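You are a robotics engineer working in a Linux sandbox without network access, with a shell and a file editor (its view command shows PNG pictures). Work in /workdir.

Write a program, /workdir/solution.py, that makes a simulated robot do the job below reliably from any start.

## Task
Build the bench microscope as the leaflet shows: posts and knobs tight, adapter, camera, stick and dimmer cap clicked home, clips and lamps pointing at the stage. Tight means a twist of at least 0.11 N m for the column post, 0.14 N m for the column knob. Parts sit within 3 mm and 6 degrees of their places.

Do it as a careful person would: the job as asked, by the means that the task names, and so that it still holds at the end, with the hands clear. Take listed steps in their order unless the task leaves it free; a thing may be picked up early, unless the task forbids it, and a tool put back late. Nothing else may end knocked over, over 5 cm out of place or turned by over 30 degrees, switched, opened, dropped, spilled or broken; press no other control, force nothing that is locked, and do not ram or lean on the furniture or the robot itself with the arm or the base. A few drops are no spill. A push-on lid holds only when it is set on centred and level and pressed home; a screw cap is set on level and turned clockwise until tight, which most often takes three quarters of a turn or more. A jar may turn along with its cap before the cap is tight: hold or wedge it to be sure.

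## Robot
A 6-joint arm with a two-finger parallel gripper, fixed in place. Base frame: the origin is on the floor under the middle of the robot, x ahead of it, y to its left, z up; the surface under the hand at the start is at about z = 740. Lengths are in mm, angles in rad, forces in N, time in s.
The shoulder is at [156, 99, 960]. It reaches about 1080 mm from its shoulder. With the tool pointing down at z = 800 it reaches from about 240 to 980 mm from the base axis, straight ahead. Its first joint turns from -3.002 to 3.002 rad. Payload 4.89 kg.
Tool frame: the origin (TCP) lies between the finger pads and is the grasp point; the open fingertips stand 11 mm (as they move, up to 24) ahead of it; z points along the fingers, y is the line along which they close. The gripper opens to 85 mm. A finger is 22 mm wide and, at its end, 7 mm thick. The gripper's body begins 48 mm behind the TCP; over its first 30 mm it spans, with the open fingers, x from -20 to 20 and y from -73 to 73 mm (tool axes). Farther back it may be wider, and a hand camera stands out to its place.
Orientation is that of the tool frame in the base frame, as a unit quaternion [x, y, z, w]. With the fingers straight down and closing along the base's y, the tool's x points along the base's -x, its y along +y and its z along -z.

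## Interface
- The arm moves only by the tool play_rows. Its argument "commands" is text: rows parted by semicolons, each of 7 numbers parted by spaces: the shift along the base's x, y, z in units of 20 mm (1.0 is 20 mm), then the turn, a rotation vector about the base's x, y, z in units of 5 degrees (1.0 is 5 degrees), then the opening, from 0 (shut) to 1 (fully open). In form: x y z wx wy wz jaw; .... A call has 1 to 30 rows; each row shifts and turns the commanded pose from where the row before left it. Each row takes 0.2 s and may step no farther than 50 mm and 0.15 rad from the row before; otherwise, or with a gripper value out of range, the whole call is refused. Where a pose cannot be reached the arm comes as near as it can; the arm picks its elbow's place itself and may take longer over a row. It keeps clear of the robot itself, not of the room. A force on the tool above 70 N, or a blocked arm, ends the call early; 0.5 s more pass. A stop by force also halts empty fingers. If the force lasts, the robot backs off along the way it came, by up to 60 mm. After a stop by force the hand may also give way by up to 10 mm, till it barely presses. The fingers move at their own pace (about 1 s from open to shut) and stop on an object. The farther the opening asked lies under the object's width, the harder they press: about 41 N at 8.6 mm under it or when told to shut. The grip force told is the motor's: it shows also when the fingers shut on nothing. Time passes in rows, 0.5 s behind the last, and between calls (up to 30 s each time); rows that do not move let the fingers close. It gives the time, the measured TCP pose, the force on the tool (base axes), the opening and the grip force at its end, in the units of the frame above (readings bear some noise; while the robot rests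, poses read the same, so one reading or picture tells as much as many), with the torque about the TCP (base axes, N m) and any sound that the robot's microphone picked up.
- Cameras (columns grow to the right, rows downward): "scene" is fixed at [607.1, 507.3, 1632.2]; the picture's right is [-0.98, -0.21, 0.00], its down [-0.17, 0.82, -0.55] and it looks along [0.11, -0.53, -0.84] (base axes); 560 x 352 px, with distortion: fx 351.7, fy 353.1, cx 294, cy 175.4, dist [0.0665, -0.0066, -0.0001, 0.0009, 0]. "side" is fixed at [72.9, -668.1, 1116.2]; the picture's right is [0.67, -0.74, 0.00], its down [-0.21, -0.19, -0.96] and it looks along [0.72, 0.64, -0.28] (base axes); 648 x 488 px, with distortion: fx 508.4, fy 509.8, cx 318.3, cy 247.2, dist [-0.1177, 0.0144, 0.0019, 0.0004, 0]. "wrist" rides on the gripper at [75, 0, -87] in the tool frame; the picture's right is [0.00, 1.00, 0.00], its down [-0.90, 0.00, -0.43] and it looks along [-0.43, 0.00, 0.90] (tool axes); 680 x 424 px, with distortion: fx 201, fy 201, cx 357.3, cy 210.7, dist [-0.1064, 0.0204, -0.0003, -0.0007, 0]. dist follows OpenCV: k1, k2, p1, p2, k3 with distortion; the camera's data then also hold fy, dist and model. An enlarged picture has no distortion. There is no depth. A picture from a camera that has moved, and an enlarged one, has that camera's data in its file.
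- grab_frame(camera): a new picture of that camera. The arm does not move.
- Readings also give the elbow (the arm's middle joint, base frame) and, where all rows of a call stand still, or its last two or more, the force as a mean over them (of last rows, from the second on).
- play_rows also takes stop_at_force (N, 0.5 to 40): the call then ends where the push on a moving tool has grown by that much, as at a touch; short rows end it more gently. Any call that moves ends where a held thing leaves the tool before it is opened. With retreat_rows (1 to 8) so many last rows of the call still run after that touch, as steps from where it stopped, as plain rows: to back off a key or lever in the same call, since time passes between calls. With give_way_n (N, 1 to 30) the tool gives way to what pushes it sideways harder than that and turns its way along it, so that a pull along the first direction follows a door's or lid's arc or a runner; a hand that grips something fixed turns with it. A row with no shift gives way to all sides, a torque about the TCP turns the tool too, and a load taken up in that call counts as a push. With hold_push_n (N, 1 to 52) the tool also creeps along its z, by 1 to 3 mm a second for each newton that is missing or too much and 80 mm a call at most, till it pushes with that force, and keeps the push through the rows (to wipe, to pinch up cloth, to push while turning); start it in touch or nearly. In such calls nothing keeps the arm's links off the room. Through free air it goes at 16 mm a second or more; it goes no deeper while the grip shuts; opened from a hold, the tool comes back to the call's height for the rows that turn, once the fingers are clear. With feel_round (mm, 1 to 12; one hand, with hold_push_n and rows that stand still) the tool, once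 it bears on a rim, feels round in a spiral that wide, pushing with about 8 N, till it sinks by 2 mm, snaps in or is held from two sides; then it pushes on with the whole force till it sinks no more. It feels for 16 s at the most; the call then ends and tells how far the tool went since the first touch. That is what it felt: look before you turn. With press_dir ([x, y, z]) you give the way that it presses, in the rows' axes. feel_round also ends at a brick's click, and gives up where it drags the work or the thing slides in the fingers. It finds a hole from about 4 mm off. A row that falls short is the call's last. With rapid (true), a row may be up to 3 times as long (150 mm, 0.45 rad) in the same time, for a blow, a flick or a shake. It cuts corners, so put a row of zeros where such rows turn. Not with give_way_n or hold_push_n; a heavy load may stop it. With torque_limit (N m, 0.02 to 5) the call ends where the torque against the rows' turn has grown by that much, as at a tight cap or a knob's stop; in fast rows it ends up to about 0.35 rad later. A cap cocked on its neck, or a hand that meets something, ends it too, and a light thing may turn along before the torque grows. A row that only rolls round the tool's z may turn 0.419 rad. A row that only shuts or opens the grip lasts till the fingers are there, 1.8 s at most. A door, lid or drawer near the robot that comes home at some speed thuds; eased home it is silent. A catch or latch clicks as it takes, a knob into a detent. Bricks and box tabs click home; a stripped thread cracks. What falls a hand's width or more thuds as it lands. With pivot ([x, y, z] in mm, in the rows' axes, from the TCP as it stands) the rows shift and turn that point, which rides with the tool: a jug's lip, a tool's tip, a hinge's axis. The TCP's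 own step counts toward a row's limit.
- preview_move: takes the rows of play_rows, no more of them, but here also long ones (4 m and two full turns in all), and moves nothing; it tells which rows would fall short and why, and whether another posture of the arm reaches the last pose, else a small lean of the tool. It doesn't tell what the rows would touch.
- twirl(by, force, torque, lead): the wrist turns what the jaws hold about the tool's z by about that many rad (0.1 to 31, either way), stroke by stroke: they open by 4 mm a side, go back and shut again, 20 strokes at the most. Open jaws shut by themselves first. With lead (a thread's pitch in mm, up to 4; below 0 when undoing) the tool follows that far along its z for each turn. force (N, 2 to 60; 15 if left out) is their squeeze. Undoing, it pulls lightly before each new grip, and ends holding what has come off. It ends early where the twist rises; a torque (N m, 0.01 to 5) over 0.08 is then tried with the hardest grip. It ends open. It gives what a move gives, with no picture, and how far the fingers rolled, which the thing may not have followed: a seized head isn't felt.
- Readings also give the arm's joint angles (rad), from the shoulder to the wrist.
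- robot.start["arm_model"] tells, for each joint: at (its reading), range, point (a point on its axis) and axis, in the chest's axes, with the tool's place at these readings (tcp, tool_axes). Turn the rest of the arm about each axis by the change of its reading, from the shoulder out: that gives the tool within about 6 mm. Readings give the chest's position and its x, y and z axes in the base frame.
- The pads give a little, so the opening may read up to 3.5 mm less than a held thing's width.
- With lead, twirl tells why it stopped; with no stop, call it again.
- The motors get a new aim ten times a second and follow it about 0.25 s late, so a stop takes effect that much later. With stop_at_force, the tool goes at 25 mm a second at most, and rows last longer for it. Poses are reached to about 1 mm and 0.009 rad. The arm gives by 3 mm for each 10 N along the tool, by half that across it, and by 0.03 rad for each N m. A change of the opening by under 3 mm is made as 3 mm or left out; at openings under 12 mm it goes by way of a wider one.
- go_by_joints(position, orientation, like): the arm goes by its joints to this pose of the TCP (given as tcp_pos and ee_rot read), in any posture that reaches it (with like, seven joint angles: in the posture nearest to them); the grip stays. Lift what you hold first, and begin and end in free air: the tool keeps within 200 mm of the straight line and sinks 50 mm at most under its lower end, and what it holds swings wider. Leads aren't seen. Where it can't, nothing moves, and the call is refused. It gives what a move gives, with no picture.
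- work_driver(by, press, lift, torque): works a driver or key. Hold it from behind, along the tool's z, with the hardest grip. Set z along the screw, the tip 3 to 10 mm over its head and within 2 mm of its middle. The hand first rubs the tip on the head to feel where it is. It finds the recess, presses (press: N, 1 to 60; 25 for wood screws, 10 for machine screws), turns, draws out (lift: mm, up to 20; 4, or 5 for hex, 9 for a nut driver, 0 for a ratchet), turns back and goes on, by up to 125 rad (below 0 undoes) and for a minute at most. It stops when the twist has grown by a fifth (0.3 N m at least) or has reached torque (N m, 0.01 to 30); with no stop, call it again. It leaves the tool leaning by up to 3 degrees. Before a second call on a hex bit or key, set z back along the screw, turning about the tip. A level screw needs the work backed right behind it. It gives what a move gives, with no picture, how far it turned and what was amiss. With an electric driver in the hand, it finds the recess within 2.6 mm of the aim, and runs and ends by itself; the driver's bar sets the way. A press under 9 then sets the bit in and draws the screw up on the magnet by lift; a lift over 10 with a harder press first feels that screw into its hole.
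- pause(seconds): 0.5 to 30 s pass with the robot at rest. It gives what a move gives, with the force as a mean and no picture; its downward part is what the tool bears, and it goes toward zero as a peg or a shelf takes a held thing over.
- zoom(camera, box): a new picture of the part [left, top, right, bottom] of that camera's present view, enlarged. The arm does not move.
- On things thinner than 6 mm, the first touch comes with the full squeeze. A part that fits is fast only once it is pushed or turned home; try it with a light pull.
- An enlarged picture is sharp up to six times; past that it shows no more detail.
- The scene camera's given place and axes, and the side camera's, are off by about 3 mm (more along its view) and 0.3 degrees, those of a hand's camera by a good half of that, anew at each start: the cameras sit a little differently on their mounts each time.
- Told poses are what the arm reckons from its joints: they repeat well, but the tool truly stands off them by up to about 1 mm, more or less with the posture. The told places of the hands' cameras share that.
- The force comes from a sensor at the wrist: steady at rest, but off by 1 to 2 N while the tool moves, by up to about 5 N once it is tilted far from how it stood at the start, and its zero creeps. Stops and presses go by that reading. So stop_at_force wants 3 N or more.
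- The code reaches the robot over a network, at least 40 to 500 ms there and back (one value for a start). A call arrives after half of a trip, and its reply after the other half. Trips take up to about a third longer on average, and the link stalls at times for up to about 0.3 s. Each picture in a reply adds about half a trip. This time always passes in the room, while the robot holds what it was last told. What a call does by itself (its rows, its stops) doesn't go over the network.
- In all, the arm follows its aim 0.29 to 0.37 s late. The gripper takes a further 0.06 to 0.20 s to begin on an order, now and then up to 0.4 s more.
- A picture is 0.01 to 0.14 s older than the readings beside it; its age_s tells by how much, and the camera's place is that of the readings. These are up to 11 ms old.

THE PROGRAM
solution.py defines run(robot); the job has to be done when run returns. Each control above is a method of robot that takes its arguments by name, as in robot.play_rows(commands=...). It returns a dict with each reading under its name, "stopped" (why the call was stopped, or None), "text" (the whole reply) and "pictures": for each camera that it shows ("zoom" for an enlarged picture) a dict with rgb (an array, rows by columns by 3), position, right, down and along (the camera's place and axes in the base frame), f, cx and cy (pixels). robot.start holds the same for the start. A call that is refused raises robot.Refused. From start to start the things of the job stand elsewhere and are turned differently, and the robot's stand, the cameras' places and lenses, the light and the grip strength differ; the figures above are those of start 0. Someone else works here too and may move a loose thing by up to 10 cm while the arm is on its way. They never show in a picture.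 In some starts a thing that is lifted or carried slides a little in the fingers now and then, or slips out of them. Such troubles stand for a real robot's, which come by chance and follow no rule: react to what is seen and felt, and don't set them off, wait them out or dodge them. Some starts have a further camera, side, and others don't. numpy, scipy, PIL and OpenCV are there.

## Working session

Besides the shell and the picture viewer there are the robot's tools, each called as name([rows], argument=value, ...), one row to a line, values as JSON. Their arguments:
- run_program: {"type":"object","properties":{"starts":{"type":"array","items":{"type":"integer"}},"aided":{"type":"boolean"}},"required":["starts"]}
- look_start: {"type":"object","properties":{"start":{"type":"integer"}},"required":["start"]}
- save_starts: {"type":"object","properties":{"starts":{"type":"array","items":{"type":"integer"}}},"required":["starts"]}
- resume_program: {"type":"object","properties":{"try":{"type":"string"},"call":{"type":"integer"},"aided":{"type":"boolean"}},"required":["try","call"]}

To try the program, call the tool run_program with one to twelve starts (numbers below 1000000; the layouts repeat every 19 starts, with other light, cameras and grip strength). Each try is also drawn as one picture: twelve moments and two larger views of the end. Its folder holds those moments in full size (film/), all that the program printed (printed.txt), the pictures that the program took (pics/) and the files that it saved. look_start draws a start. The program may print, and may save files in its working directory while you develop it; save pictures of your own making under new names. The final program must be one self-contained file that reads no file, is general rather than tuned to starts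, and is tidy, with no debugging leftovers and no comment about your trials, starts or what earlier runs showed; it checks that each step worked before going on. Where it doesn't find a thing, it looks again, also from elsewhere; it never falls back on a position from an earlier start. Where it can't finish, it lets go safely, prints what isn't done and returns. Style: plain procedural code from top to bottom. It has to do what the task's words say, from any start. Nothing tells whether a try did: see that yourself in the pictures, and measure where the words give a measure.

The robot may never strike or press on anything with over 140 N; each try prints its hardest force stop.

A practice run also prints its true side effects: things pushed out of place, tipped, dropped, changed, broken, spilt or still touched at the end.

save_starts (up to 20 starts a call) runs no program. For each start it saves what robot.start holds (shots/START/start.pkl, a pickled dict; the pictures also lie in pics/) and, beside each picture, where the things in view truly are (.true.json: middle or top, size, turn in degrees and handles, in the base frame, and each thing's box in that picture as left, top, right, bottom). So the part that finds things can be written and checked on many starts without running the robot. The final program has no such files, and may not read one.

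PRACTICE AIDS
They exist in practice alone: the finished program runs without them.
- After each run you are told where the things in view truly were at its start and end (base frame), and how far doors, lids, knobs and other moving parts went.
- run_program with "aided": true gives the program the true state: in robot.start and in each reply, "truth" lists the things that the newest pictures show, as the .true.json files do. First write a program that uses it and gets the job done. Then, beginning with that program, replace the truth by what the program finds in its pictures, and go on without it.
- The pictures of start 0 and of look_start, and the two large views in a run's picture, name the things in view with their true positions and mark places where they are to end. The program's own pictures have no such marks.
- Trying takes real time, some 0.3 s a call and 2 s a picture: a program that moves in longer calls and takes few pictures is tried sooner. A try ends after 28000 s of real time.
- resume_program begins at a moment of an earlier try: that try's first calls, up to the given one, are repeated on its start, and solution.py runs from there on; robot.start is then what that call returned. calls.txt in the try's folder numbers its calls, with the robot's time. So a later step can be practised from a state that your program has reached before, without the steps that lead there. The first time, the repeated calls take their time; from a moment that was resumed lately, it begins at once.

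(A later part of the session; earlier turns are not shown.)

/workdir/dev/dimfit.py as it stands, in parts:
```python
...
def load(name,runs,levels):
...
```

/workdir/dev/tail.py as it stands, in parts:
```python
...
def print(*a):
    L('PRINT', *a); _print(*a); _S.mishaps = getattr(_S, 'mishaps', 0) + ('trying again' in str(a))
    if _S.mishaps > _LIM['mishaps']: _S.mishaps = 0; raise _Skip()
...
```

```bash
cd /workdir/dev; cat 30_parts.py; cat t12.py
```

```text
# ---------------------------------------------------------------- the parts

# Colours as multiples of the mat's colour: a pixel may be any of a stuff's tints, lit within its range.
COLOURS = {
    'mat': ([(1, 1, 1)], 0.5, 1.3),
    'table': ([(1.18, 1, 0.83)], 0.7, 1.7),
    'black': ([(1.03, 1, 1.06), (1.1, 1, 0.94)], 0.05, 0.78),
    'metal': ([(1.08, 1, 1.03), (1.14, 1, 0.9), (1, 1, 1)], 0.5, 2.6),
    'grey': ([(1.04, 1, 1.045)], 0.55, 1.55),
    'cream': ([(1.1, 1, 0.94)], 0.7, 2.1),
    'orange': ([(1.82, 1, 0.49)], 0.5, 1.5),
    'red': ([(3.9, 1, 0.88), (3, 1, 0.88)], 0.17, 0.8),
    'green': ([(0.52, 1, 0.64)], 0.55, 1.7),
    'gold': ([(1.27, 1, 0.4), (1.45, 1, 0.5)], 0.5, 1.9),
    'blue': ([(0.53, 1, 1.93)], 0.28, 1.2),
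    'sky': ([(0.63, 1, 1.48)], 0.7, 1.55),
    'screen': ([(0.8, 1, 1.28), (1.03, 1, 1.04)], 0.2, 0.6),
    'any': ([], 0, 0),
}
STUFFS = list(COLOURS)

TABLE_GUESS, BASE_OVER_MAT, BASE_OVER_TABLE = 740, 18, 26
STAGE, SHAFT = vec(-18, 0, 0), vec(-71.4, -62.1, 0)
STUDS = [vec(68, side * 30, 0) for side in (-1, 1)]
CLIP_HOLES = [vec(-18, side * 52, 0) for side in (-1, 1)]
LAMP_HOLES = [vec(30, side * 74, 0) for side in (-1, 1)]
ARM_RING, ARM_SLOT = vec(-86, 0, 0), vec(-24.6, 59.1, 20)


def barrel(diameter, low, high, at=(0, 0, 0), lean=np.eye(3), risk=0):
    """Where a round part can be pinched, from any side."""
    return Record(width=diameter, axes=turn(Z, np.arange(0, 360, 15)) @ Y @ lean.T, rolls=lean[:, 2], risk=risk,
                  touch=np.outer(np.arange(low + 0.5, high), lean[:, 2]) + at)


def flats(axis, width, corner, *sides, risk=0):
    """Where a part can be pinched along one axis: on a rectangle halfway between its faces, or along a line."""
    touch = np.array([corner], float)
    for side in map(np.array, sides):
        count = math.ceil(np.linalg.norm(side) / len(sides))
        touch = (touch[:, None] + np.outer((np.arange(count) + 0.5) / count, side)).reshape(-1, 3)
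    return Record(width=width, axes=np.array([axis, -axis]), touch=touch,
                  rolls=unit(side) * (len(sides) == 1), risk=risk)


def ends(length, across, risk=3):
    """Where a round part can be pinched from end to end; across is the diameter of the smaller face."""
    return flats(Z, length, (-0.35 * across, -0.35 * across, length / 2), 0.7 * across * X, 0.7 * across * Y, risk=risk)


def kind_of(solids, key, period=360, grips=(), weight=None, rests=(), count=1, perch=0, reversible=False, holder=None):
    """A kind of thing, upright along its z.

    key is the index of its most telling solid and period the turn about z after which it looks
    the same (0 if it is round). weight is its centre of mass; rests are the directions, besides
    its -z, that may point down when it lies about. perch is the height of a stand that it may be on,
    and holder the peg or socket that may be left on the mat where it has stood.
    """
    kind = shape(solids)
    kind.key, kind.period, kind.grips = solids[key], period, grips
    kind.weight = kind.middle if weight is None else vec(*weight)
    kind.rests = unit(np.array([-Z, *rests], float))
    kind.count, kind.perches, kind.reversible = count, sorted({0, perch}), reversible
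    kind.holder, kind.sights, kind.pinches = holder and shape([holder]), {}, {}
    return kind


def base_plate():
    solids = [block('cream', (-94, 94), (-89, 89), (-12, 0)), lathe('metal', [(6, 0), (6, 9), (4, 10)], SHAFT)]
    solids += [lathe('metal', [(6, 0), (6, 10.5), (3, 12)], at) for at in STUDS]
    solids += [disc('black', 6.5, at) for at in CLIP_HOLES] + [disc('black', 12.5, at) for at in LAMP_HOLES]
    for end, way in ((-64, 1), (28.2, -1)):
        solids.append(block('black', (end, end + 3.5 * way), (-34.1, 34.1), (0, 2)))
        solids += [block('black', (end, end + 22 * way), (30.7 * side, 34.1 * side), (0, 2)) for side in (-1, 1)]
    return kind_of(solids, 0, perch=14)


def lens_arm():
    solids = [block('cream', (-62.5, -16), (-16, 16), (0, 20)), block('cream', (-17, 17), (-46, 46), (0, 20)),
              rod('cream', 58, 0, 20, ARM_RING), block('cream', (-32, -16), (15, 75.7), (0, 20)),
              block('black', (-31.6, -17.6), (43.1, 75.1), (20, 34)),
              block('any', (-29, -20.2), (45.7, 72.5), (33.9, 34.1)), disc('any', 44.6, ARM_RING + 20 * Z)]
    solids += [disc('any', 16.8, (0, side * 30, 20)) for side in (-1, 1)]
    return kind_of(solids, 0, 360, [flats(Y, 32, (-58, 0, 0), 24 * X, 20 * Z),
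                                    flats(X, 34, (0, -46, 0), 28 * Y, 20 * Z)],
                   (-29, 9, 10))


def side_lamp():
    lean = turn(Y, 110)
    solids = [lathe('black', [(10, -11.5), (16, -7.5), (16, 17)], 62 * Z, lean), rod('metal', 8, 28, 62),
              lathe('metal', [(18, 11), (18, 27.4), (8, 29.5)]), lathe('metal', [(10, 0), (12, 2), (12, 11)]),
              disc('any', 13, 62 * Z + 17 * lean[:, 2], lean)]
    grips = [barrel(16, -7.5, 16.5, 62 * Z, lean, risk=1), barrel(18, 11, 27, risk=1.5), barrel(8, 31, 52, risk=1.5),
             flats(Z, 72, (-6, -2, 36), 4 * X, 4 * Y, risk=4)]
    return kind_of(solids, 0, 360, grips, (1, 0, 34), [Y, -Y], count=2, perch=3)


def stage_clip():
    solids = [lathe('black', [(13, 19.2), (13, 30), (11, 31)]), block('metal', (-4, 35.5), (-4, 4), (18.4, 19.2)),
              rod('metal', 10, 10, 18.4), lathe('metal', [(4, 0), (6, 1), (6, 10)])]
    rests = [(0.07, 1, 0), (0.07, -1, 0), (0.48, 0, -0.88), (0.37, 0, 0.93), Z, (-1, 0, -0.18),
             (0.06, 0.9, 0.4), (0.06, -0.9, 0.4), (0.2, 0.9, -0.35), (0.2, -0.9, -0.35)]
    grips = [barrel(13, 19.2, 30), barrel(10, 10, 18), barrel(6, 1, 10),
             ends(31, 5.5, 0), flats(Z, 0.8, (8, -4, 18.8), 27 * X, 8 * Y, risk=5)]
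    return kind_of(solids, 0, 360, grips, (3, 0, 19), rests, count=2, perch=4)


def small_monitor():
    solids = [block('cream', (-5.7, 6), (-40, 40), (21.3, 77.3), 1), block('screen', (-6, -5), (-39, 39), (22.3, 76.8)),
              block('any', (-4, 4), (-13, 13), (0, 21.3))]
    solids += [disc('metal', 4.5, (-6, y, 27.8), turn(Y, 90)) for y in (-17, -5.7, 5.7, 17)]
    grips = [flats(X, 12, (0, -40, 21.3), 80 * Y, 56 * Z), flats(Y, 80, (-5, 0, 21.3), 10 * X, 56 * Z, risk=2),
             flats(Z, 77.3, (-4, -13, 38.65), 8 * X, 26 * Y, risk=2)]
    return kind_of(solids, 1, 360, grips, (0, 0, 48), [Y, -Y, X, -X], holder=block('grey', (-7, 7), (-16, 16), (0, 14)))


def cleaning_kit():
    """Caps, brush, bottles, blower and box, as they stand on the table beside the mat."""
    near, far = 402, 474
    return kind_of([rod('any', 25, 0, 23, (-130, near + 1, 0)), rod('any', 28, 0, 14, (-66, near, 0)),
                    lathe('any', [(22, 0), (25, 88), (16, 99)], (0, near, 0)),
                    lathe('any', [(38, 0), (38, 70), (16, 102)], (-140, far, 0)),
                    lathe('any', [(26, 0), (44, 32), (50, 52), (44, 72), (5, 121)], (-66, far - 2, 0)),
                    lathe('any', [(32, 0), (32, 68), (26, 83)], (10, far, 0)),
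                    block('any', (56, 97), (far - 13, far + 13), (0, 58))], 0)


def rack(width, length, bore, holes):
    return kind_of([block('grey', (-width / 2, width / 2), (-length / 2, length / 2), (0, 14))]
                   + [disc('black', bore, (0, y, 14)) for y in holes], 0)


def catalogue():
    kinds = {
        'mat': kind_of([block('mat', (-155, 155), (-350, 350), (-0.5, 0), 12)], 0, 180),
        'leaflet': kind_of([solid('any', vec(*[(x, y, z) for x, z in ((0, 0), (60, 108), (150, 0))
                                               for y in (-210, 210)]))], 0),
        'cleaning kit': cleaning_kit(),
        'base': base_plate(),
        'lens arm': lens_arm(),
        'stage plate': kind_of([block('sky', (-42, 42), (-30, 30), (0, 7.4), 3)], 0, 180,
                               [flats(Y, 60, (-39, 0, 0), 78 * X, 7.4 * Z)], perch=8, reversible=True),
        'camera': kind_of([block('red', (-25, 25), (-25, 25), (8.2, 35.2), 3.5), rod('any', 34, 0, 8.2),
                           block('any', (-4.85, 4.85), (-8.6, 8.6), (35.2, 41.7))], 0, 180,
                          [flats(Y, 50, (-21, 0, 8.2), 42 * X, 27 * Z), flats(X, 50, (0, -21, 8.2), 42 * Y, 27 * Z)],
                          rests=[X, Y, (0.3, 0, 0.95), (0, 0.37, 0.93), (0.75, 0, -0.66), (0, 0.75, -0.66),
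                                 (0.35, 0, -0.94), (0, 0.35, -0.94)]),
        'monitor': small_monitor(),
        'ring light': kind_of([rod('black', 58, 20, 32), rod('black', 44, 0, 20), rod('gold', 58.2, 23.7, 28.7),
                               disc('any', 33.2, 32 * Z), disc('any', 33.2, 0 * Z)], 0, 0,
                              [barrel(58, 20, 32), barrel(44, 0, 20), ends(32, 44)], (0, 0, 20),
                              [Z, X, (0.94, 0, -0.33), (0.22, 0, -0.98)]),
        'zoom lens': kind_of([lathe('black', [(42, 46.4), (42, 74.3), (39, 75.8)]),
                              lathe('black', [(28, 0), (32, 2), (32, 46.4)]),
                              lathe('black', [(23, 75.8), (23, 83), (20.4, 84.3)]), disc('any', 16, 84.3 * Z)], 0, 0,
                             [barrel(42, 47, 74), barrel(32, 2, 46)], (0, 0, 45), [(0.99, 0, -0.12), Z]),
        'spacer tube': kind_of([rod('black', 26, 0, 74), disc('any', 17, 74 * Z), disc('any', 17, 0 * Z)], 0, 0,
                               [barrel(26, 0, 74), ends(74, 26)], rests=[X], count=2, reversible=True,
                               holder=rod('grey', 16, 0, 10)),
        'adapter': kind_of([rod('gold', 34.2, 0, 15), lathe('gold', [(23, 15), (23, 20.8), (20, 22.3)]),
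                            disc('any', 16, 22.3 * Z), disc('any', 23.6, 0 * Z)], 0, 0,
                           [barrel(34, 0, 15), barrel(23, 15, 21), ends(22.3, 20)], rests=[X, Z]),
        'dimmer cap': kind_of([lathe('orange', [(22, 0), (22, 15.3), (20, 16.3)]), disc('any', 6.6, 0 * Z)], 0, 0,
                              [barrel(22, 0, 15), ends(16.3, 20)], rests=[X, Z]),
        'column knob': kind_of([lathe('blue', [(28, 12), (28, 22.2), (25, 23.7)]), rod('blue', 20, 0, 12),
                                disc('any', 7, 0 * Z)], 0, 0,
                               [barrel(28, 12, 22), barrel(20, 0, 12), ends(23.7, 20)], (0, 0, 14),
                               [X, Z, (0.95, 0, -0.31)], count=2),
        'stick': kind_of([block('green', (-4, 4), (-8.5, 8.5), (10, 36), 2.5),
                          block('metal', (-2.25, 2.25), (-6, 6), (0, 10))], 0, 180,
                         [flats(X, 8, (0, -6, 15), 12 * Y, 21 * Z), flats(Y, 17, (-2, 0, 15), 4 * X, 21 * Z),
                          ends(36, 6)],
                         rests=[X, Y], holder=block('grey', (-4.5, 4.5), (-8.5, 8.5), (0, 8))),
        'lamp rack': rack(30, 100, 12.5, (-30, 30)),
        'clip rack': rack(30, 80, 6.5, (-20, 25)),
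        'side lamp': side_lamp(),
        'column post': kind_of([lathe('metal', [(16, 0), (16, 91.5), (13, 93)]),
                                lathe('metal', [(6, 93), (6, 103.5), (3, 105)]),
                                disc('any', 13.4, 93 * Z), disc('any', 3.6, 105 * Z)],
                               0, 0, [barrel(16, 0, 91)], (0, 0, 47), [X], count=2, holder=rod('grey', 6, 0, 12)),
        'stage clip': stage_clip(),
        'peg': kind_of([rod('grey', 16, 0, 10)], 0, 0, count=2),
        'stand': kind_of([block('grey', (-32, 32), (-22, 22), (0, 8))], 0, 180),
    }
    for name, kind in kinds.items():
        kind.name = name
    return kinds


@functools.lru_cache(64)
def gripper(width):
    """The hand at an opening, in the tool's frame: pads, fingers, links, body and camera."""
    inner, tip = width / 2, fingertip(width)
    solids = []
    for side in (-1, 1):
        pad = [(x, side * y, z) for x, z in ((11, tip - 37.5), (11, tip - 3), (8, tip)) for y in (inner, inner + 7.3)]
        back = [(8, side * y, z) for y, z in ((inner + 7, tip - 38), (inner + 14, tip - 38), (inner + 14, tip - 11),
                                              (inner + 10, tip - 6.5), (inner + 7, tip - 6.5))]
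        link = [(x, side * y, z) for x, y, z in ((14, inner + 1, tip - 42), (12, inner + 15, tip - 37),
                                                 (9, inner + 32, tip - 49), (17, 55 + 0.22 * width, -70),
                                                 (19.5, 45, -92), (19.5, 7, -75))]
        solids += [solid('black', np.array(part + [(-x, y, z) for x, y, z in part])) for part in (pad, back, link)]
    palm = [(sx * x, sy * y, z) for x, y, z in ((12, 18, -47), (19, 38, -72), (20, 42, -100))
            for sx in (-1, 1) for sy in (-1, 1)]
    return solids + [solid('black', np.array(palm, float)), lathe('black', [(80, -96), (90, -200)], sides=8),
                     block('black', (-56, -30), (-16, 16), (-124, -83)),
                     block('black', (37, 96), (-16, 16), (-127, -83))]


def fingertip(width):
    """How far the fingertips stand ahead of the tool's origin."""
    return math.sqrt(57.5 ** 2 - (width / 2 - 5.7) ** 2) - 33


"""measure cap, camera, stick at the end of harness-less runs, against the base frame and against their supports"""
from lib import *
for d in sys.argv[1:]:
    job=frompics(d); N=len(job.F); B=job.base.pose
    nominal={'lens arm':(68,0,74),'ring light':(-18,0,74),'zoom lens':(-18,0,61),'adapter':(-18,0,138),'camera':(-18,0,152.6),'stick':(-18,0,187.8),'dimmer cap':tuple(SHAFT)}
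    T={n:Record(kind=KINDS[n],pose=B@pose(p)) for n,p in nominal.items()}
    span=range(N-17,N+1) if '142' not in d else range(N-230,N+1)
    views=[job.pic(n) for n in span]
    out=[]
    for n in ('dimmer cap','lens arm','camera','stick'):
        t=T[n]; vs=[v for v in views if in_picture(v,project(v,middle_of(t))[0],30)]
        vs=sorted(vs,key=lambda v:-project(v,middle_of(t))[1])[:6]
        others=[o for o in T.values() if o is not t]+[job.base]
        f=max((refine(job,t.kind,shifted(t.pose,vec(x,y,0)),vs,others) for x in(-2,0,2) for y in(-2,0,2)),key=lambda f:f.edges)
        off=apply(inverse(B),middle_of(f))-apply(inverse(B),middle_of(t)); t.pose=f.pose
        out.append('%s %s |%.1f| t%.1f y%.1f e%.2f'%(n.split()[-1],off.round(1),np.linalg.norm(off),angle_between(f.pose[:3,2],Z),wrapped(heading((inverse(B)@f.pose)[:3,0]),180) if t.kind.period else 0,f.edges))
    rel=inverse(T['camera'].pose)@T['stick'].pose
    print(d[-3:],' ; '.join(out),'; stick on camera',(rel[:3,3]-35.2*Z).round(1),flush=True)
```

View /workdir/start0/pics/000_scene.png

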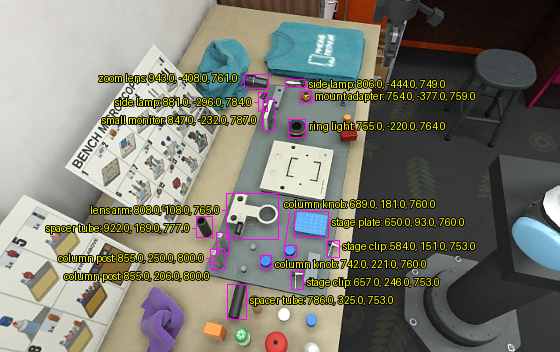

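```bash
cd /workdir; ls runs | tail -15; ls runs/042_start140 | head; ls shots/136 shots/136/pics 2>/dev/null; python3 -c "
import json,glob
f=sorted(glob.glob('shots/136/pics/*scene.true.json'))[0]
d=json.load(open(f))
print(type(d)); 
print(json.dumps(d)[:2500])
"
```

```text
039_start134
039_start135
039_start136
039_start137
041_start136
042_start138
042_start139
042_start140
042_start141
042_start142
042_start143
042_start144
042_start145
042_start146
042_start147
calls.txt
film
film.png
pics
printed.txt
solution.py
shots/136:
pics
start.pkl

shots/136/pics:
000_scene.json
000_scene.png
000_scene.true.json
000_side.json
000_side.png
000_side.true.json
000_wrist.json
000_wrist.png
000_wrist.true.json
<class 'dict'>
{"time_s": 0.0, "things": [{"name": "stage plate", "centre": [550.0, 193.0, 760.0], "size": [60.0, 84.0, 8.0], "yaw": -88.0, "tilt": 0, "foot_top_z": [756.0, 764.0], "box": [276, 217, 316, 250]}, {"name": "stage clip", "centre": [489.0, 365.0, 751.0], "size": [42.0, 13.0, 31.0], "yaw": -73.0, "tilt": 16, "foot_top_z": [730.0, 772.0], "box": [278, 298, 286, 318]}, {"name": "spacer tube", "centre": [686.0, 323.0, 785.0], "size": [26.0, 26.0, 74.0], "yaw": 24.0, "tilt": 0, "foot_top_z": [748.0, 822.0], "box": [212, 234, 229, 258]}, {"name": "stage clip", "centre": [481.0, 302.0, 752.0], "size": [42.0, 13.0, 31.0], "yaw": 161.0, "tilt": 90, "foot_top_z": [743.0, 762.0], "box": [288, 274, 305, 293]}, {"name": "spacer tube", "centre": [483.0, 81.0, 785.0], "size": [26.0, 26.0, 74.0], "yaw": 132.0, "tilt": 0, "foot_top_z": [748.0, 822.0], "box": [333, 195, 346, 218]}, {"name": "lens arm", "centre": [708.0, 208.0, 765.0], "size": [122.0, 132.0, 34.0], "yaw": -90.0, "tilt": 0, "foot_top_z": [748.0, 782.0], "box": [215, 184, 268, 228]}, {"name": "ring light", "centre":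 [655.0, -120.0, 764.0], "size": [58.0, 58.0, 32.0], "yaw": -90.0, "tilt": 0, "foot_top_z": [748.0, 780.0], "box": [307, 129, 325, 148]}, {"name": "zoom lens", "centre": [819.0, -129.0, 782.0], "size": [42.0, 42.0, 84.0], "yaw": -78.0, "tilt": 0, "foot_top_z": [740.0, 824.0], "box": [266, 103, 280, 128]}, {"name": "small monitor", "centre": [747.0, -132.0, 787.0], "size": [80.0, 12.0, 78.0], "yaw": -90.0, "tilt": 0, "foot_top_z": [748.0, 826.0], "box": [284, 105, 300, 133]}, {"name": "side lamp", "centre": [712.0, -211.0, 784.0], "size": [31.0, 18.0, 72.0], "yaw": -77.0, "tilt": 0, "foot_top_z": [748.0, 820.0], "box": [311, 101, 317, 120]}, {"name": "side lamp", "centre": [796.0, -250.0, 776.0], "size": [31.0, 18.0, 72.0], "yaw": -157.0, "tilt": 0, "foot_top_z": [740.0, 812.0], "box": [292, 89, 302, 107]}, {"name": "column post", "centre": [755.0, 350.0, 800.0], "size": [16.0, 16.0, 105.0], "yaw": -180.0, "tilt": 0, "foot_top_z": [748.0, 853.0], "box": [182, 227, 198, 251]}, {"name": "column post", "centre": [755.0, 306.0, 800.0], "size": [16.0, 16.0, 105.0], "yaw": -180.0, "tilt": 0, "foot_top_z": [748.0, 853.0], "box": [194, 213, 209, 237]}, {"name": "column knob", "centre": [619.0, 373.0, 760.0], "size": [28.0, 28.0, 24.0], "yaw": 48.0, "tilt": 0, "foot_top_z": [748.0, 771.0], "box": [226, 273, 239, 287]}, {"name": "column knob", "centre": [620.0, 286.0, 760.0], "size": [28.0, 28.0, 24.0], "yaw": -1
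```

```bash
cd /workdir/dev; cat 50_move.py; cat tail.py; cat build.sh
```

```text
# ---------------------------------------------------------------- moving

TALLEST = 125


class Mishap(Exception):
    """A step did not go as planned."""


def note(job, reply):
    job.tool = pose(reply['tcp_pos'], Rotation.from_quat(reply['ee_rot']).as_matrix())
    job.width, job.force = reply['gripper_width'], np.array(reply['ft_force'], float)
    job.clicked = job.clicked or 'snap' in str(reply.get('heard'))
    return reply['stopped']


def play(job, path, **options):
    """Runs through poses, one to a row; returns why it stopped, or None."""
    for first in range(0, len(path), 30):
        poses = np.array([job.aim, *path[first:first + 30]])
        turns = Rotation.from_matrix(poses[1:, :3, :3] @ np.swapaxes(poses[:-1, :3, :3], 1, 2)).as_rotvec()
        rows = np.column_stack([np.diff(poses[:, :3, 3], axis=0) / 20, np.degrees(turns) / 5,
                                np.full(len(turns), job.jaw / 85)])
        commands = '; '.join(' '.join(f'{v:.4f}' for v in row) for row in rows)
        stopped = note(job, job.robot.play_rows(commands=commands, **options))
        astray = np.linalg.norm(job.tool[:3, 3] - poses[-1, :3, 3]) > 8 and 'hold_push_n' not in options
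        job.aim = job.tool if stopped or astray or 'hold_push_n' in options else poses[-1]
        if job.held and (job.width < 1.5 < job.held.pinch.width - 1 or 'left the tool' in str(stopped)):
            name, job.held, job.stale = job.held.kind.name, None, True
            raise Mishap(f'the {name} slipped out of the fingers')
        if stopped or astray:
            return stopped or 'the arm fell short'
    return None


def line(start, end, step, turn_step=0.14):
    """Poses from start to end in even steps."""
    shift, spin = end[:3, 3] - start[:3, 3], Rotation.from_matrix(end[:3, :3] @ start[:3, :3].T).as_rotvec()
    count = max(1, math.ceil(max(np.linalg.norm(shift) / step, np.linalg.norm(spin) / turn_step)))
    share = np.arange(1, count + 1)[:, None] / count
    return pose(start[:3, 3] + share * shift, Rotation.from_rotvec(share * spin).as_matrix() @ start[:3, :3])


def route(job, start, end):
    """Poses along an easy swing of the joints, with a gentle start and stop."""
    first, last = joints_for(job.arm, np.array([start, end]))[0]
    for count in range(2, 120):
        pace = np.minimum(np.minimum(np.arange(1, count + 1), np.arange(count, 0, -1)), 3)
        share = np.r_[0, np.cumsum(pace)][:, None] / pace.sum()
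        path = arm_points(job.arm, first + share * (last - first))[-1]
        path[:, :3, 3] += (1 - share) * (start[:3, 3] - path[0, :3, 3]) + share * (end[:3, 3] - path[-1, :3, 3])
        path[:, 2, 3] = start[2, 3] + share[:, 0] * (end[2, 3] - start[2, 3])
        turns = Rotation.from_matrix(path[1:, :3, :3] @ np.swapaxes(path[:-1, :3, :3], 1, 2)).magnitude()
        if turns.max() < 0.145 and np.linalg.norm(np.diff(path[:, :3, 3], axis=0), axis=1).max() < 48:
            break
    return path


def lift_needed(job, tools, jaw, tallest=TALLEST):
    """How much higher the tool would have to be to pass over everything, and over the tallest part wherever it is."""
    points = [apply(tools, hand_points(round(job.width), True)), link_points(job, tools)]
    if job.held:
        points.append(apply(tools @ job.held.grip, job.held.kind.points[::4]) - 3 * Z)
    else:
        points.append(apply(tools, hand_points(jaw, True)))
    points = np.concatenate(points, -2)
    return np.maximum(15 - headroom(job, room(job), points)[..., -1], job.table + tallest - points[..., 2].min(-1))


def raised(job, tool, level):
    """The pose lifted to a level, and drawn in as far as the arm's reach asks."""
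    tool = shifted(tool, max(level - tool[2, 3], 0) * Z)
    tools = shifted(tool, -np.outer(np.arange(0, 120, 5), unit(tool[:3, 3] * (1, 1, 0))))
    return tools[np.argmax(joints_for(job.arm, tools)[1])]


def travel(job, target, jaw=85):
    """Goes to a pose: up as far as needed, across and down. An empty hand opens to jaw on the way."""
    path = route(job, job.aim, target)
    path = np.vstack([path[:1]] + [line(a, b, 14, 0.08) for a, b in zip(path, path[1:])])
    lift = lift_needed(job, path, jaw)
    level = np.max((path[:, 2, 3] + lift)[lift > 3], initial=0)
    start, end = raised(job, job.aim, level), raised(job, target, level)
    if start[2, 3] > job.aim[2, 3] + 1:
        go(job, line(job.aim, start, 25))
    job.jaw = job.jaw if job.held else jaw
    down = [end] + [*line(end, target, 25)] * int(end[2, 3] > target[2, 3] + 1)
    go(job, [*route(job, job.aim, end)[1:], *down, target])


def go(job, path):
    stopped = play(job, path)
    if stopped:
        raise Mishap(stopped)


def hover(job, tool, jaw=85):
    """Goes to high over a pose."""
    travel(job, raised(job, tool, tool[2, 3] + max(lift_needed(job, tool, jaw), 30)), jaw)


def steer(job, tool, *heights):
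    """Comes down over a pose by stages, each taking out the error of the last; tells whether the way was free."""
    for stage, height in enumerate(heights):
        job.aim = shifted(job.tool, (tool - job.tool)[:3, 3] * (1, 1, 0) * 0.4 * (stage > 0))
        over = shifted(tool, min(height, job.aim[2, 3] - tool[2, 3]) * Z)
        if play(job, line(job.aim, over, 4.5, 0.03), stop_at_force=4.5):
            return False
    return True


def come_down(job, tool, height):
    """Comes down from hovering, well in line before anything is near; tells whether the way was free."""
    clear = max(lift_needed(job, tool, round(job.jaw), 0), height + 8)
    if np.linalg.norm(job.tool[:2, 3] - tool[:2, 3]) > 6:
        go(job, line(job.aim, shifted(tool, max(clear, lift_needed(job, tool, round(job.jaw))) * Z), 10, 0.06))
    return steer(job, tool, clear, clear - 8, *[height] * int(clear > height + 9))


def lower(job, tool, *stages):
    """Goes straight down until it touches; each stage is a height over the pose and the mm per row till there."""
    for height, pace in stages:
        drop = job.aim[2, 3] - tool[2, 3] - height
        if drop > 0.3 and play(job, line(job.aim, shifted(job.aim, -drop * Z), pace), stop_at_force=4.5):
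            break
    return job.tool[2, 3] - tool[2, 3]


def set_jaw(job, opening):
    job.jaw = opening
    play(job, [job.aim])


def clear_above(job):
    """The pose, over the present one, at which the hand is clear of everything."""
    return raised(job, job.aim, job.aim[2, 3] + max(lift_needed(job, job.aim, round(job.jaw)), 5))


def rise(job):
    """Goes straight up until the hand is clear of everything; lets go of what turns out to be held fast."""
    start, tug = job.aim, shifted(job.aim, np.outer([1, 2.5, 4, 5.5, 8, 12, 16], Z))
    if job.held and all(play(job, tug, stop_at_force=force) for force in (8, 11)):
        play(job, [start])
        name = job.held.kind.name
        release(job, start @ job.held.grip, min(job.width + 10, 85))
        raise Mishap(f'the {name} does not come free')
    go(job, line(job.aim, clear_above(job), 20))




# ======== development harness ========
import os, pickle, time, traceback, resource, glob
_T0 = time.time()
_LOG = open('log.txt', 'w'); _S = Record(t=0, job=None, n=0, pics=0)
_print = print
def L(*a): _print('%4.0f c%d p%d' % (_S.t, _S.n, _S.pics), *a, file=_LOG, flush=True)
class _Abort(BaseException): pass
class _Skip(BaseException): pass
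_LIM = dict(zip(('real', 'mishaps'), map(float, open('/workdir/dev/limits.txt').read().split())))
def print(*a):
    L('PRINT', *a); _print(*a); _S.mishaps = getattr(_S, 'mishaps', 0) + ('trying again' in str(a))
    if _S.mishaps > _LIM['mishaps']: _S.mishaps = 0; raise _Skip()
def rel(T):
    b = getattr(_S.job, 'base', None); p = T[:3, 3] - (b.pose[:3, 3] if b else 0)
    return '(%.1f %.1f %.1f t%.0f y%.0f)' % (*p, angle_between(T[:3, 2], Z), heading(T[:3, 0]))
class _Proxy:
    def __init__(s, robot): s.robot = robot; s.start = robot.start; s.Refused = robot.Refused; s.f = open('replies.pkl', 'wb'); pickle.dump({k: v for k, v in robot.start.items()}, s.f)
    def __getattr__(s, name):
        def call(**kw):
            if _S.n > 1 and time.time() - _S.t0 > _LIM['real']: raise _Abort('out of real time')
            if _S.n == 1: _S.t0 = time.time()
            r = getattr(s.robot, name)(**kw); _S.t = r.get('t', _S.t); _S.n += 1; _S.pics += name == 'zoom'
            c = dict(r); c['pictures'] = {k: {a: b for a, b in v.items() if a != 'rgb'} for k, v in r.get('pictures', {}).items()}
            pickle.dump((name, kw, c), s.f); s.f.flush()
            if name != 'zoom' and (r['stopped'] or name == 'twirl' or 'hold_push_n' in kw or r.get('heard')):
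                L('   ', name, {k: v for k, v in kw.items() if k not in ('commands', 'press_dir')}, (np.array(r['tcp_pos']) - _S.job.base.pose[:3, 3]).round(1) if hasattr(_S.job, 'base') else r['tcp_pos'], 'F', r['ft_force'], 'w', r['gripper_width'], (r['stopped'] or '')[:90].replace('the force on the tool changed by as much as was asked', 'TOUCH')[:60], [r[k] for k in ('heard', 'fingers rolled', 'the tool went since the first touch') if k in r])
            return r
        return call
def _wrap(name, before=None, after=None):
    f = globals()[name]
    def g(*a, **k):
        x = before(*a, **k) if before else None; t = time.process_time()
        r = f(*a, **k)
        if after: after(r, x, time.process_time() - t, *a, **k)
        return r
    globals()[name] = g
def _save(job):
    _S.k = getattr(_S, 'k', 0) + 1
    pickle.dump(dict(things=[(t.kind.name, t.pose, getattr(t, 'belief', 0)) for t in job.things], slabs=[t.pose for t in job.slabs], mount=job.mount_error, leaflet=job.leaflet, floor=job.floor.astype(np.float16), pics=_S.pics, views=len(job.views)), open('stock%d.pkl' % _S.k, 'wb'))
_fits = []
_wrap('begin', after=lambda r, *a: setattr(_S, 'job', r))
_wrap('refine', after=lambda r, *a, **k: _fits.append(r) or _fits.__delitem__(slice(0, -8)))
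_wrap('find_base', after=lambda r, x, c, job, *a: L('base', r.pose[:3, 3].round(1), '%.2f' % r.belief))
_wrap('calibrate', after=lambda r, x, c, job, *a: L('cal', ['%.2f' % f.edges for f in _fits[-4:]], job.base.pose[:3, 3].round(1), job.mount_error[:3, 3].round(1)))
_wrap('take_stock', after=lambda r, x, c, job, *a: (_save(job), L('STOCK cpu %.0f' % c, ' '.join('%s:%.2f' % (t.kind.name.split()[-1], t.belief) for t in job.things[2:]), 'MISSING', [n for n, k in list(job.kinds.items())[4:] if sum(t.kind is k for t in job.things) < k.count])))
def _state(job, step):
    k = job.steps.index(step)
    pickle.dump(dict(k=k, call=_S.n, things=[(t.kind.name, t.pose, getattr(t, 'belief', 0)) for t in job.things], slabs=[t.pose for t in job.slabs], mount=job.mount_error, floor=job.floor.astype(np.float16), colours=job.colours.astype(np.float16), holders=job.holders, leaflet=job.leaflet,
                     parts=[job.things.index(s.part) if s.done else None for s in job.steps]), open('state%02d.pkl' % (k + 20 * step.done + 20 * os.path.exists('state18.pkl')), 'wb'))
    L('== STEP', k + 20 * step.done + 20 * os.path.exists('state18.pkl') * step.done, step.kind.name, 'cpu %.0f real %.0f mem %d' % (time.process_time(), time.time() - _T0, resource.getrusage(0).ru_maxrss / 1024))
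_complete = complete
def complete(job, step):
    _state(job, step); _S.mishaps = 0
    try: return _complete(job, step)
    except _Skip: L('SKIPPED'); let_go(job); return False
_wrap('inspect', before=lambda job, t, *a: t.pose, after=lambda r, x, c, job, t, *a: L('inspect' if t.kind is job.step.kind else 'support', r, '%.2f' % t.belief, rel(t.pose), 'moved %.1f' % np.linalg.norm(middle_of(t) - apply(x, t.kind.middle)), 'misfit %.1f %.1f %.1f %.1f' % misfit(job, job.step, t.pose) if misfit(job, job.step, t.pose)[0] < 15 and t.kind is job.step.kind else ''))
_wrap('plan_move', after=lambda r, x, c, *a, **k: L('plan %.1fs' % c, r and 'cost %.1f w%d lean %d open %d/%d tilt %.0f/%.0f at %s to %s' % (r.cost, r.hold.grip.width, r.hold.key[1], r.opening, r.release, angle_between((r.place @ r.grasp)[:3, 2], -Z), angle_between((r.target @ r.grasp)[:3, 2], -Z), r.grasp[:3, 3].round(1), rel(r.target))))
_wrap('pick', after=lambda r, x, c, job, t, plan: L('picked w %.1f last look q%.2f s%.2f' % (job.width, _fits[-1].quality, _fits[-1].shown), (_fits[-1].pose - plan.place)[:3, 3].round(1), 'err', (t.grip - inverse(plan.grasp))[:3, 3].round(1)))
_wrap('slipped_fits', before=lambda *a: setattr(_S, 'q', _fits[-1].quality), after=lambda r, *a: setattr(_S, 'sf', r))
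_wrap('check_grip', before=lambda job: job.held.grip, after=lambda r, x, c, job: L('grip', 'SLIP' if r else 'ok', 'w %.1f' % job.width, '%.2f %.2f' % (_S.q, max(f.quality for f in _S.sf) if _S.sf else 0), (apply(job.held.grip, job.held.kind.middle) - apply(x, job.held.kind.middle)).round(1), np.degrees(Rotation.from_matrix(job.held.grip[:3, :3] @ x[:3, :3].T).as_rotvec()).round(1)))
_wrap('sighted', after=lambda r, x, c, job, step, target: L('sighted e%.2f s%.2f' % (_fits[-1].edges, _fits[-1].shown), (r - target)[:3, 3].round(1)))
_wrap('sink', after=lambda r, x, c, job, step, tool: L('sink', r, 'off', (job.tool - tool)[:3, 3].round(1), 'F', job.force))
_wrap('press_home', after=lambda r, x, c, job, step, t: L('pressed', step.fast))
_run = run
def _resume(robot):
    d, k, last = open('/workdir/dev/resume.txt').read().split(); d = '/workdir/runs/' + d
    s = pickle.load(open('%s/state%02d.pkl' % (d, int(k)), 'rb')); now = robot.start
    robot.start = pickle.load(open(d + '/replies.pkl', 'rb')); robot.f.seek(0); robot.f.truncate(); pickle.dump(robot.start, robot.f); job = begin(robot); robot.start = now
    job.things = [Record(kind=job.kinds[n], pose=T, belief=b) for n, T, b in s['things']]; job.base = job.things[0]
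    job.slabs = [Record(kind=job.kinds['mat'], pose=s['slabs'][0]), job.base]; job.mount_error = s['mount']; job.floor = s['floor'].astype(np.float32); job.colours = s['colours'].astype(np.float32)
    job.table = job.base.pose[2, 3] - BASE_OVER_TABLE; job.map_middle = job.base.pose[:2, 3]; job.views = [0]; job.fixtures = job.things[:2]; job.holders = s['holders']; job.leaflet = s.get('leaflet', job.leaflet)
    for step, p in zip(job.steps, s['parts']):
        if p is not None: step.part, step.done, step.fast = job.things[p], True, True
    note(job, robot.pause(seconds=0.5)); job.aim = job.tool; job.jaw = min(job.width, 85); _save(job)
    for step in job.steps[int(k):int(last) + 1]:
        if not complete(job, step): L('FAILED'); break
    let_go(job); print([step.kind.name for step in job.steps if not step.done])
def run(robot):
    try: (_resume if robot.start.get('t', 0) > 1 else _run)(_Proxy(robot))
    except _Abort as x: L('ABORT', x); _print('test cut short:', x)
    except Exception: L(traceback.format_exc()); _print(traceback.format_exc()[-600:])
    L('END cpu %.0f' % time.process_time())
#!/bin/bash
cd /workdir/dev; cat [0-9][0-9]_*.py > /workdir/solution.py
[ "$1" = dev ] && cat tail.py >> /workdir/solution.py
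[ -n "$2" ] && cat $2 >> /workdir/solution.py
python -m py_compile /workdir/solution.py && rm -rf /workdir/__pycache__; wc -l /workdir/solution.py
```

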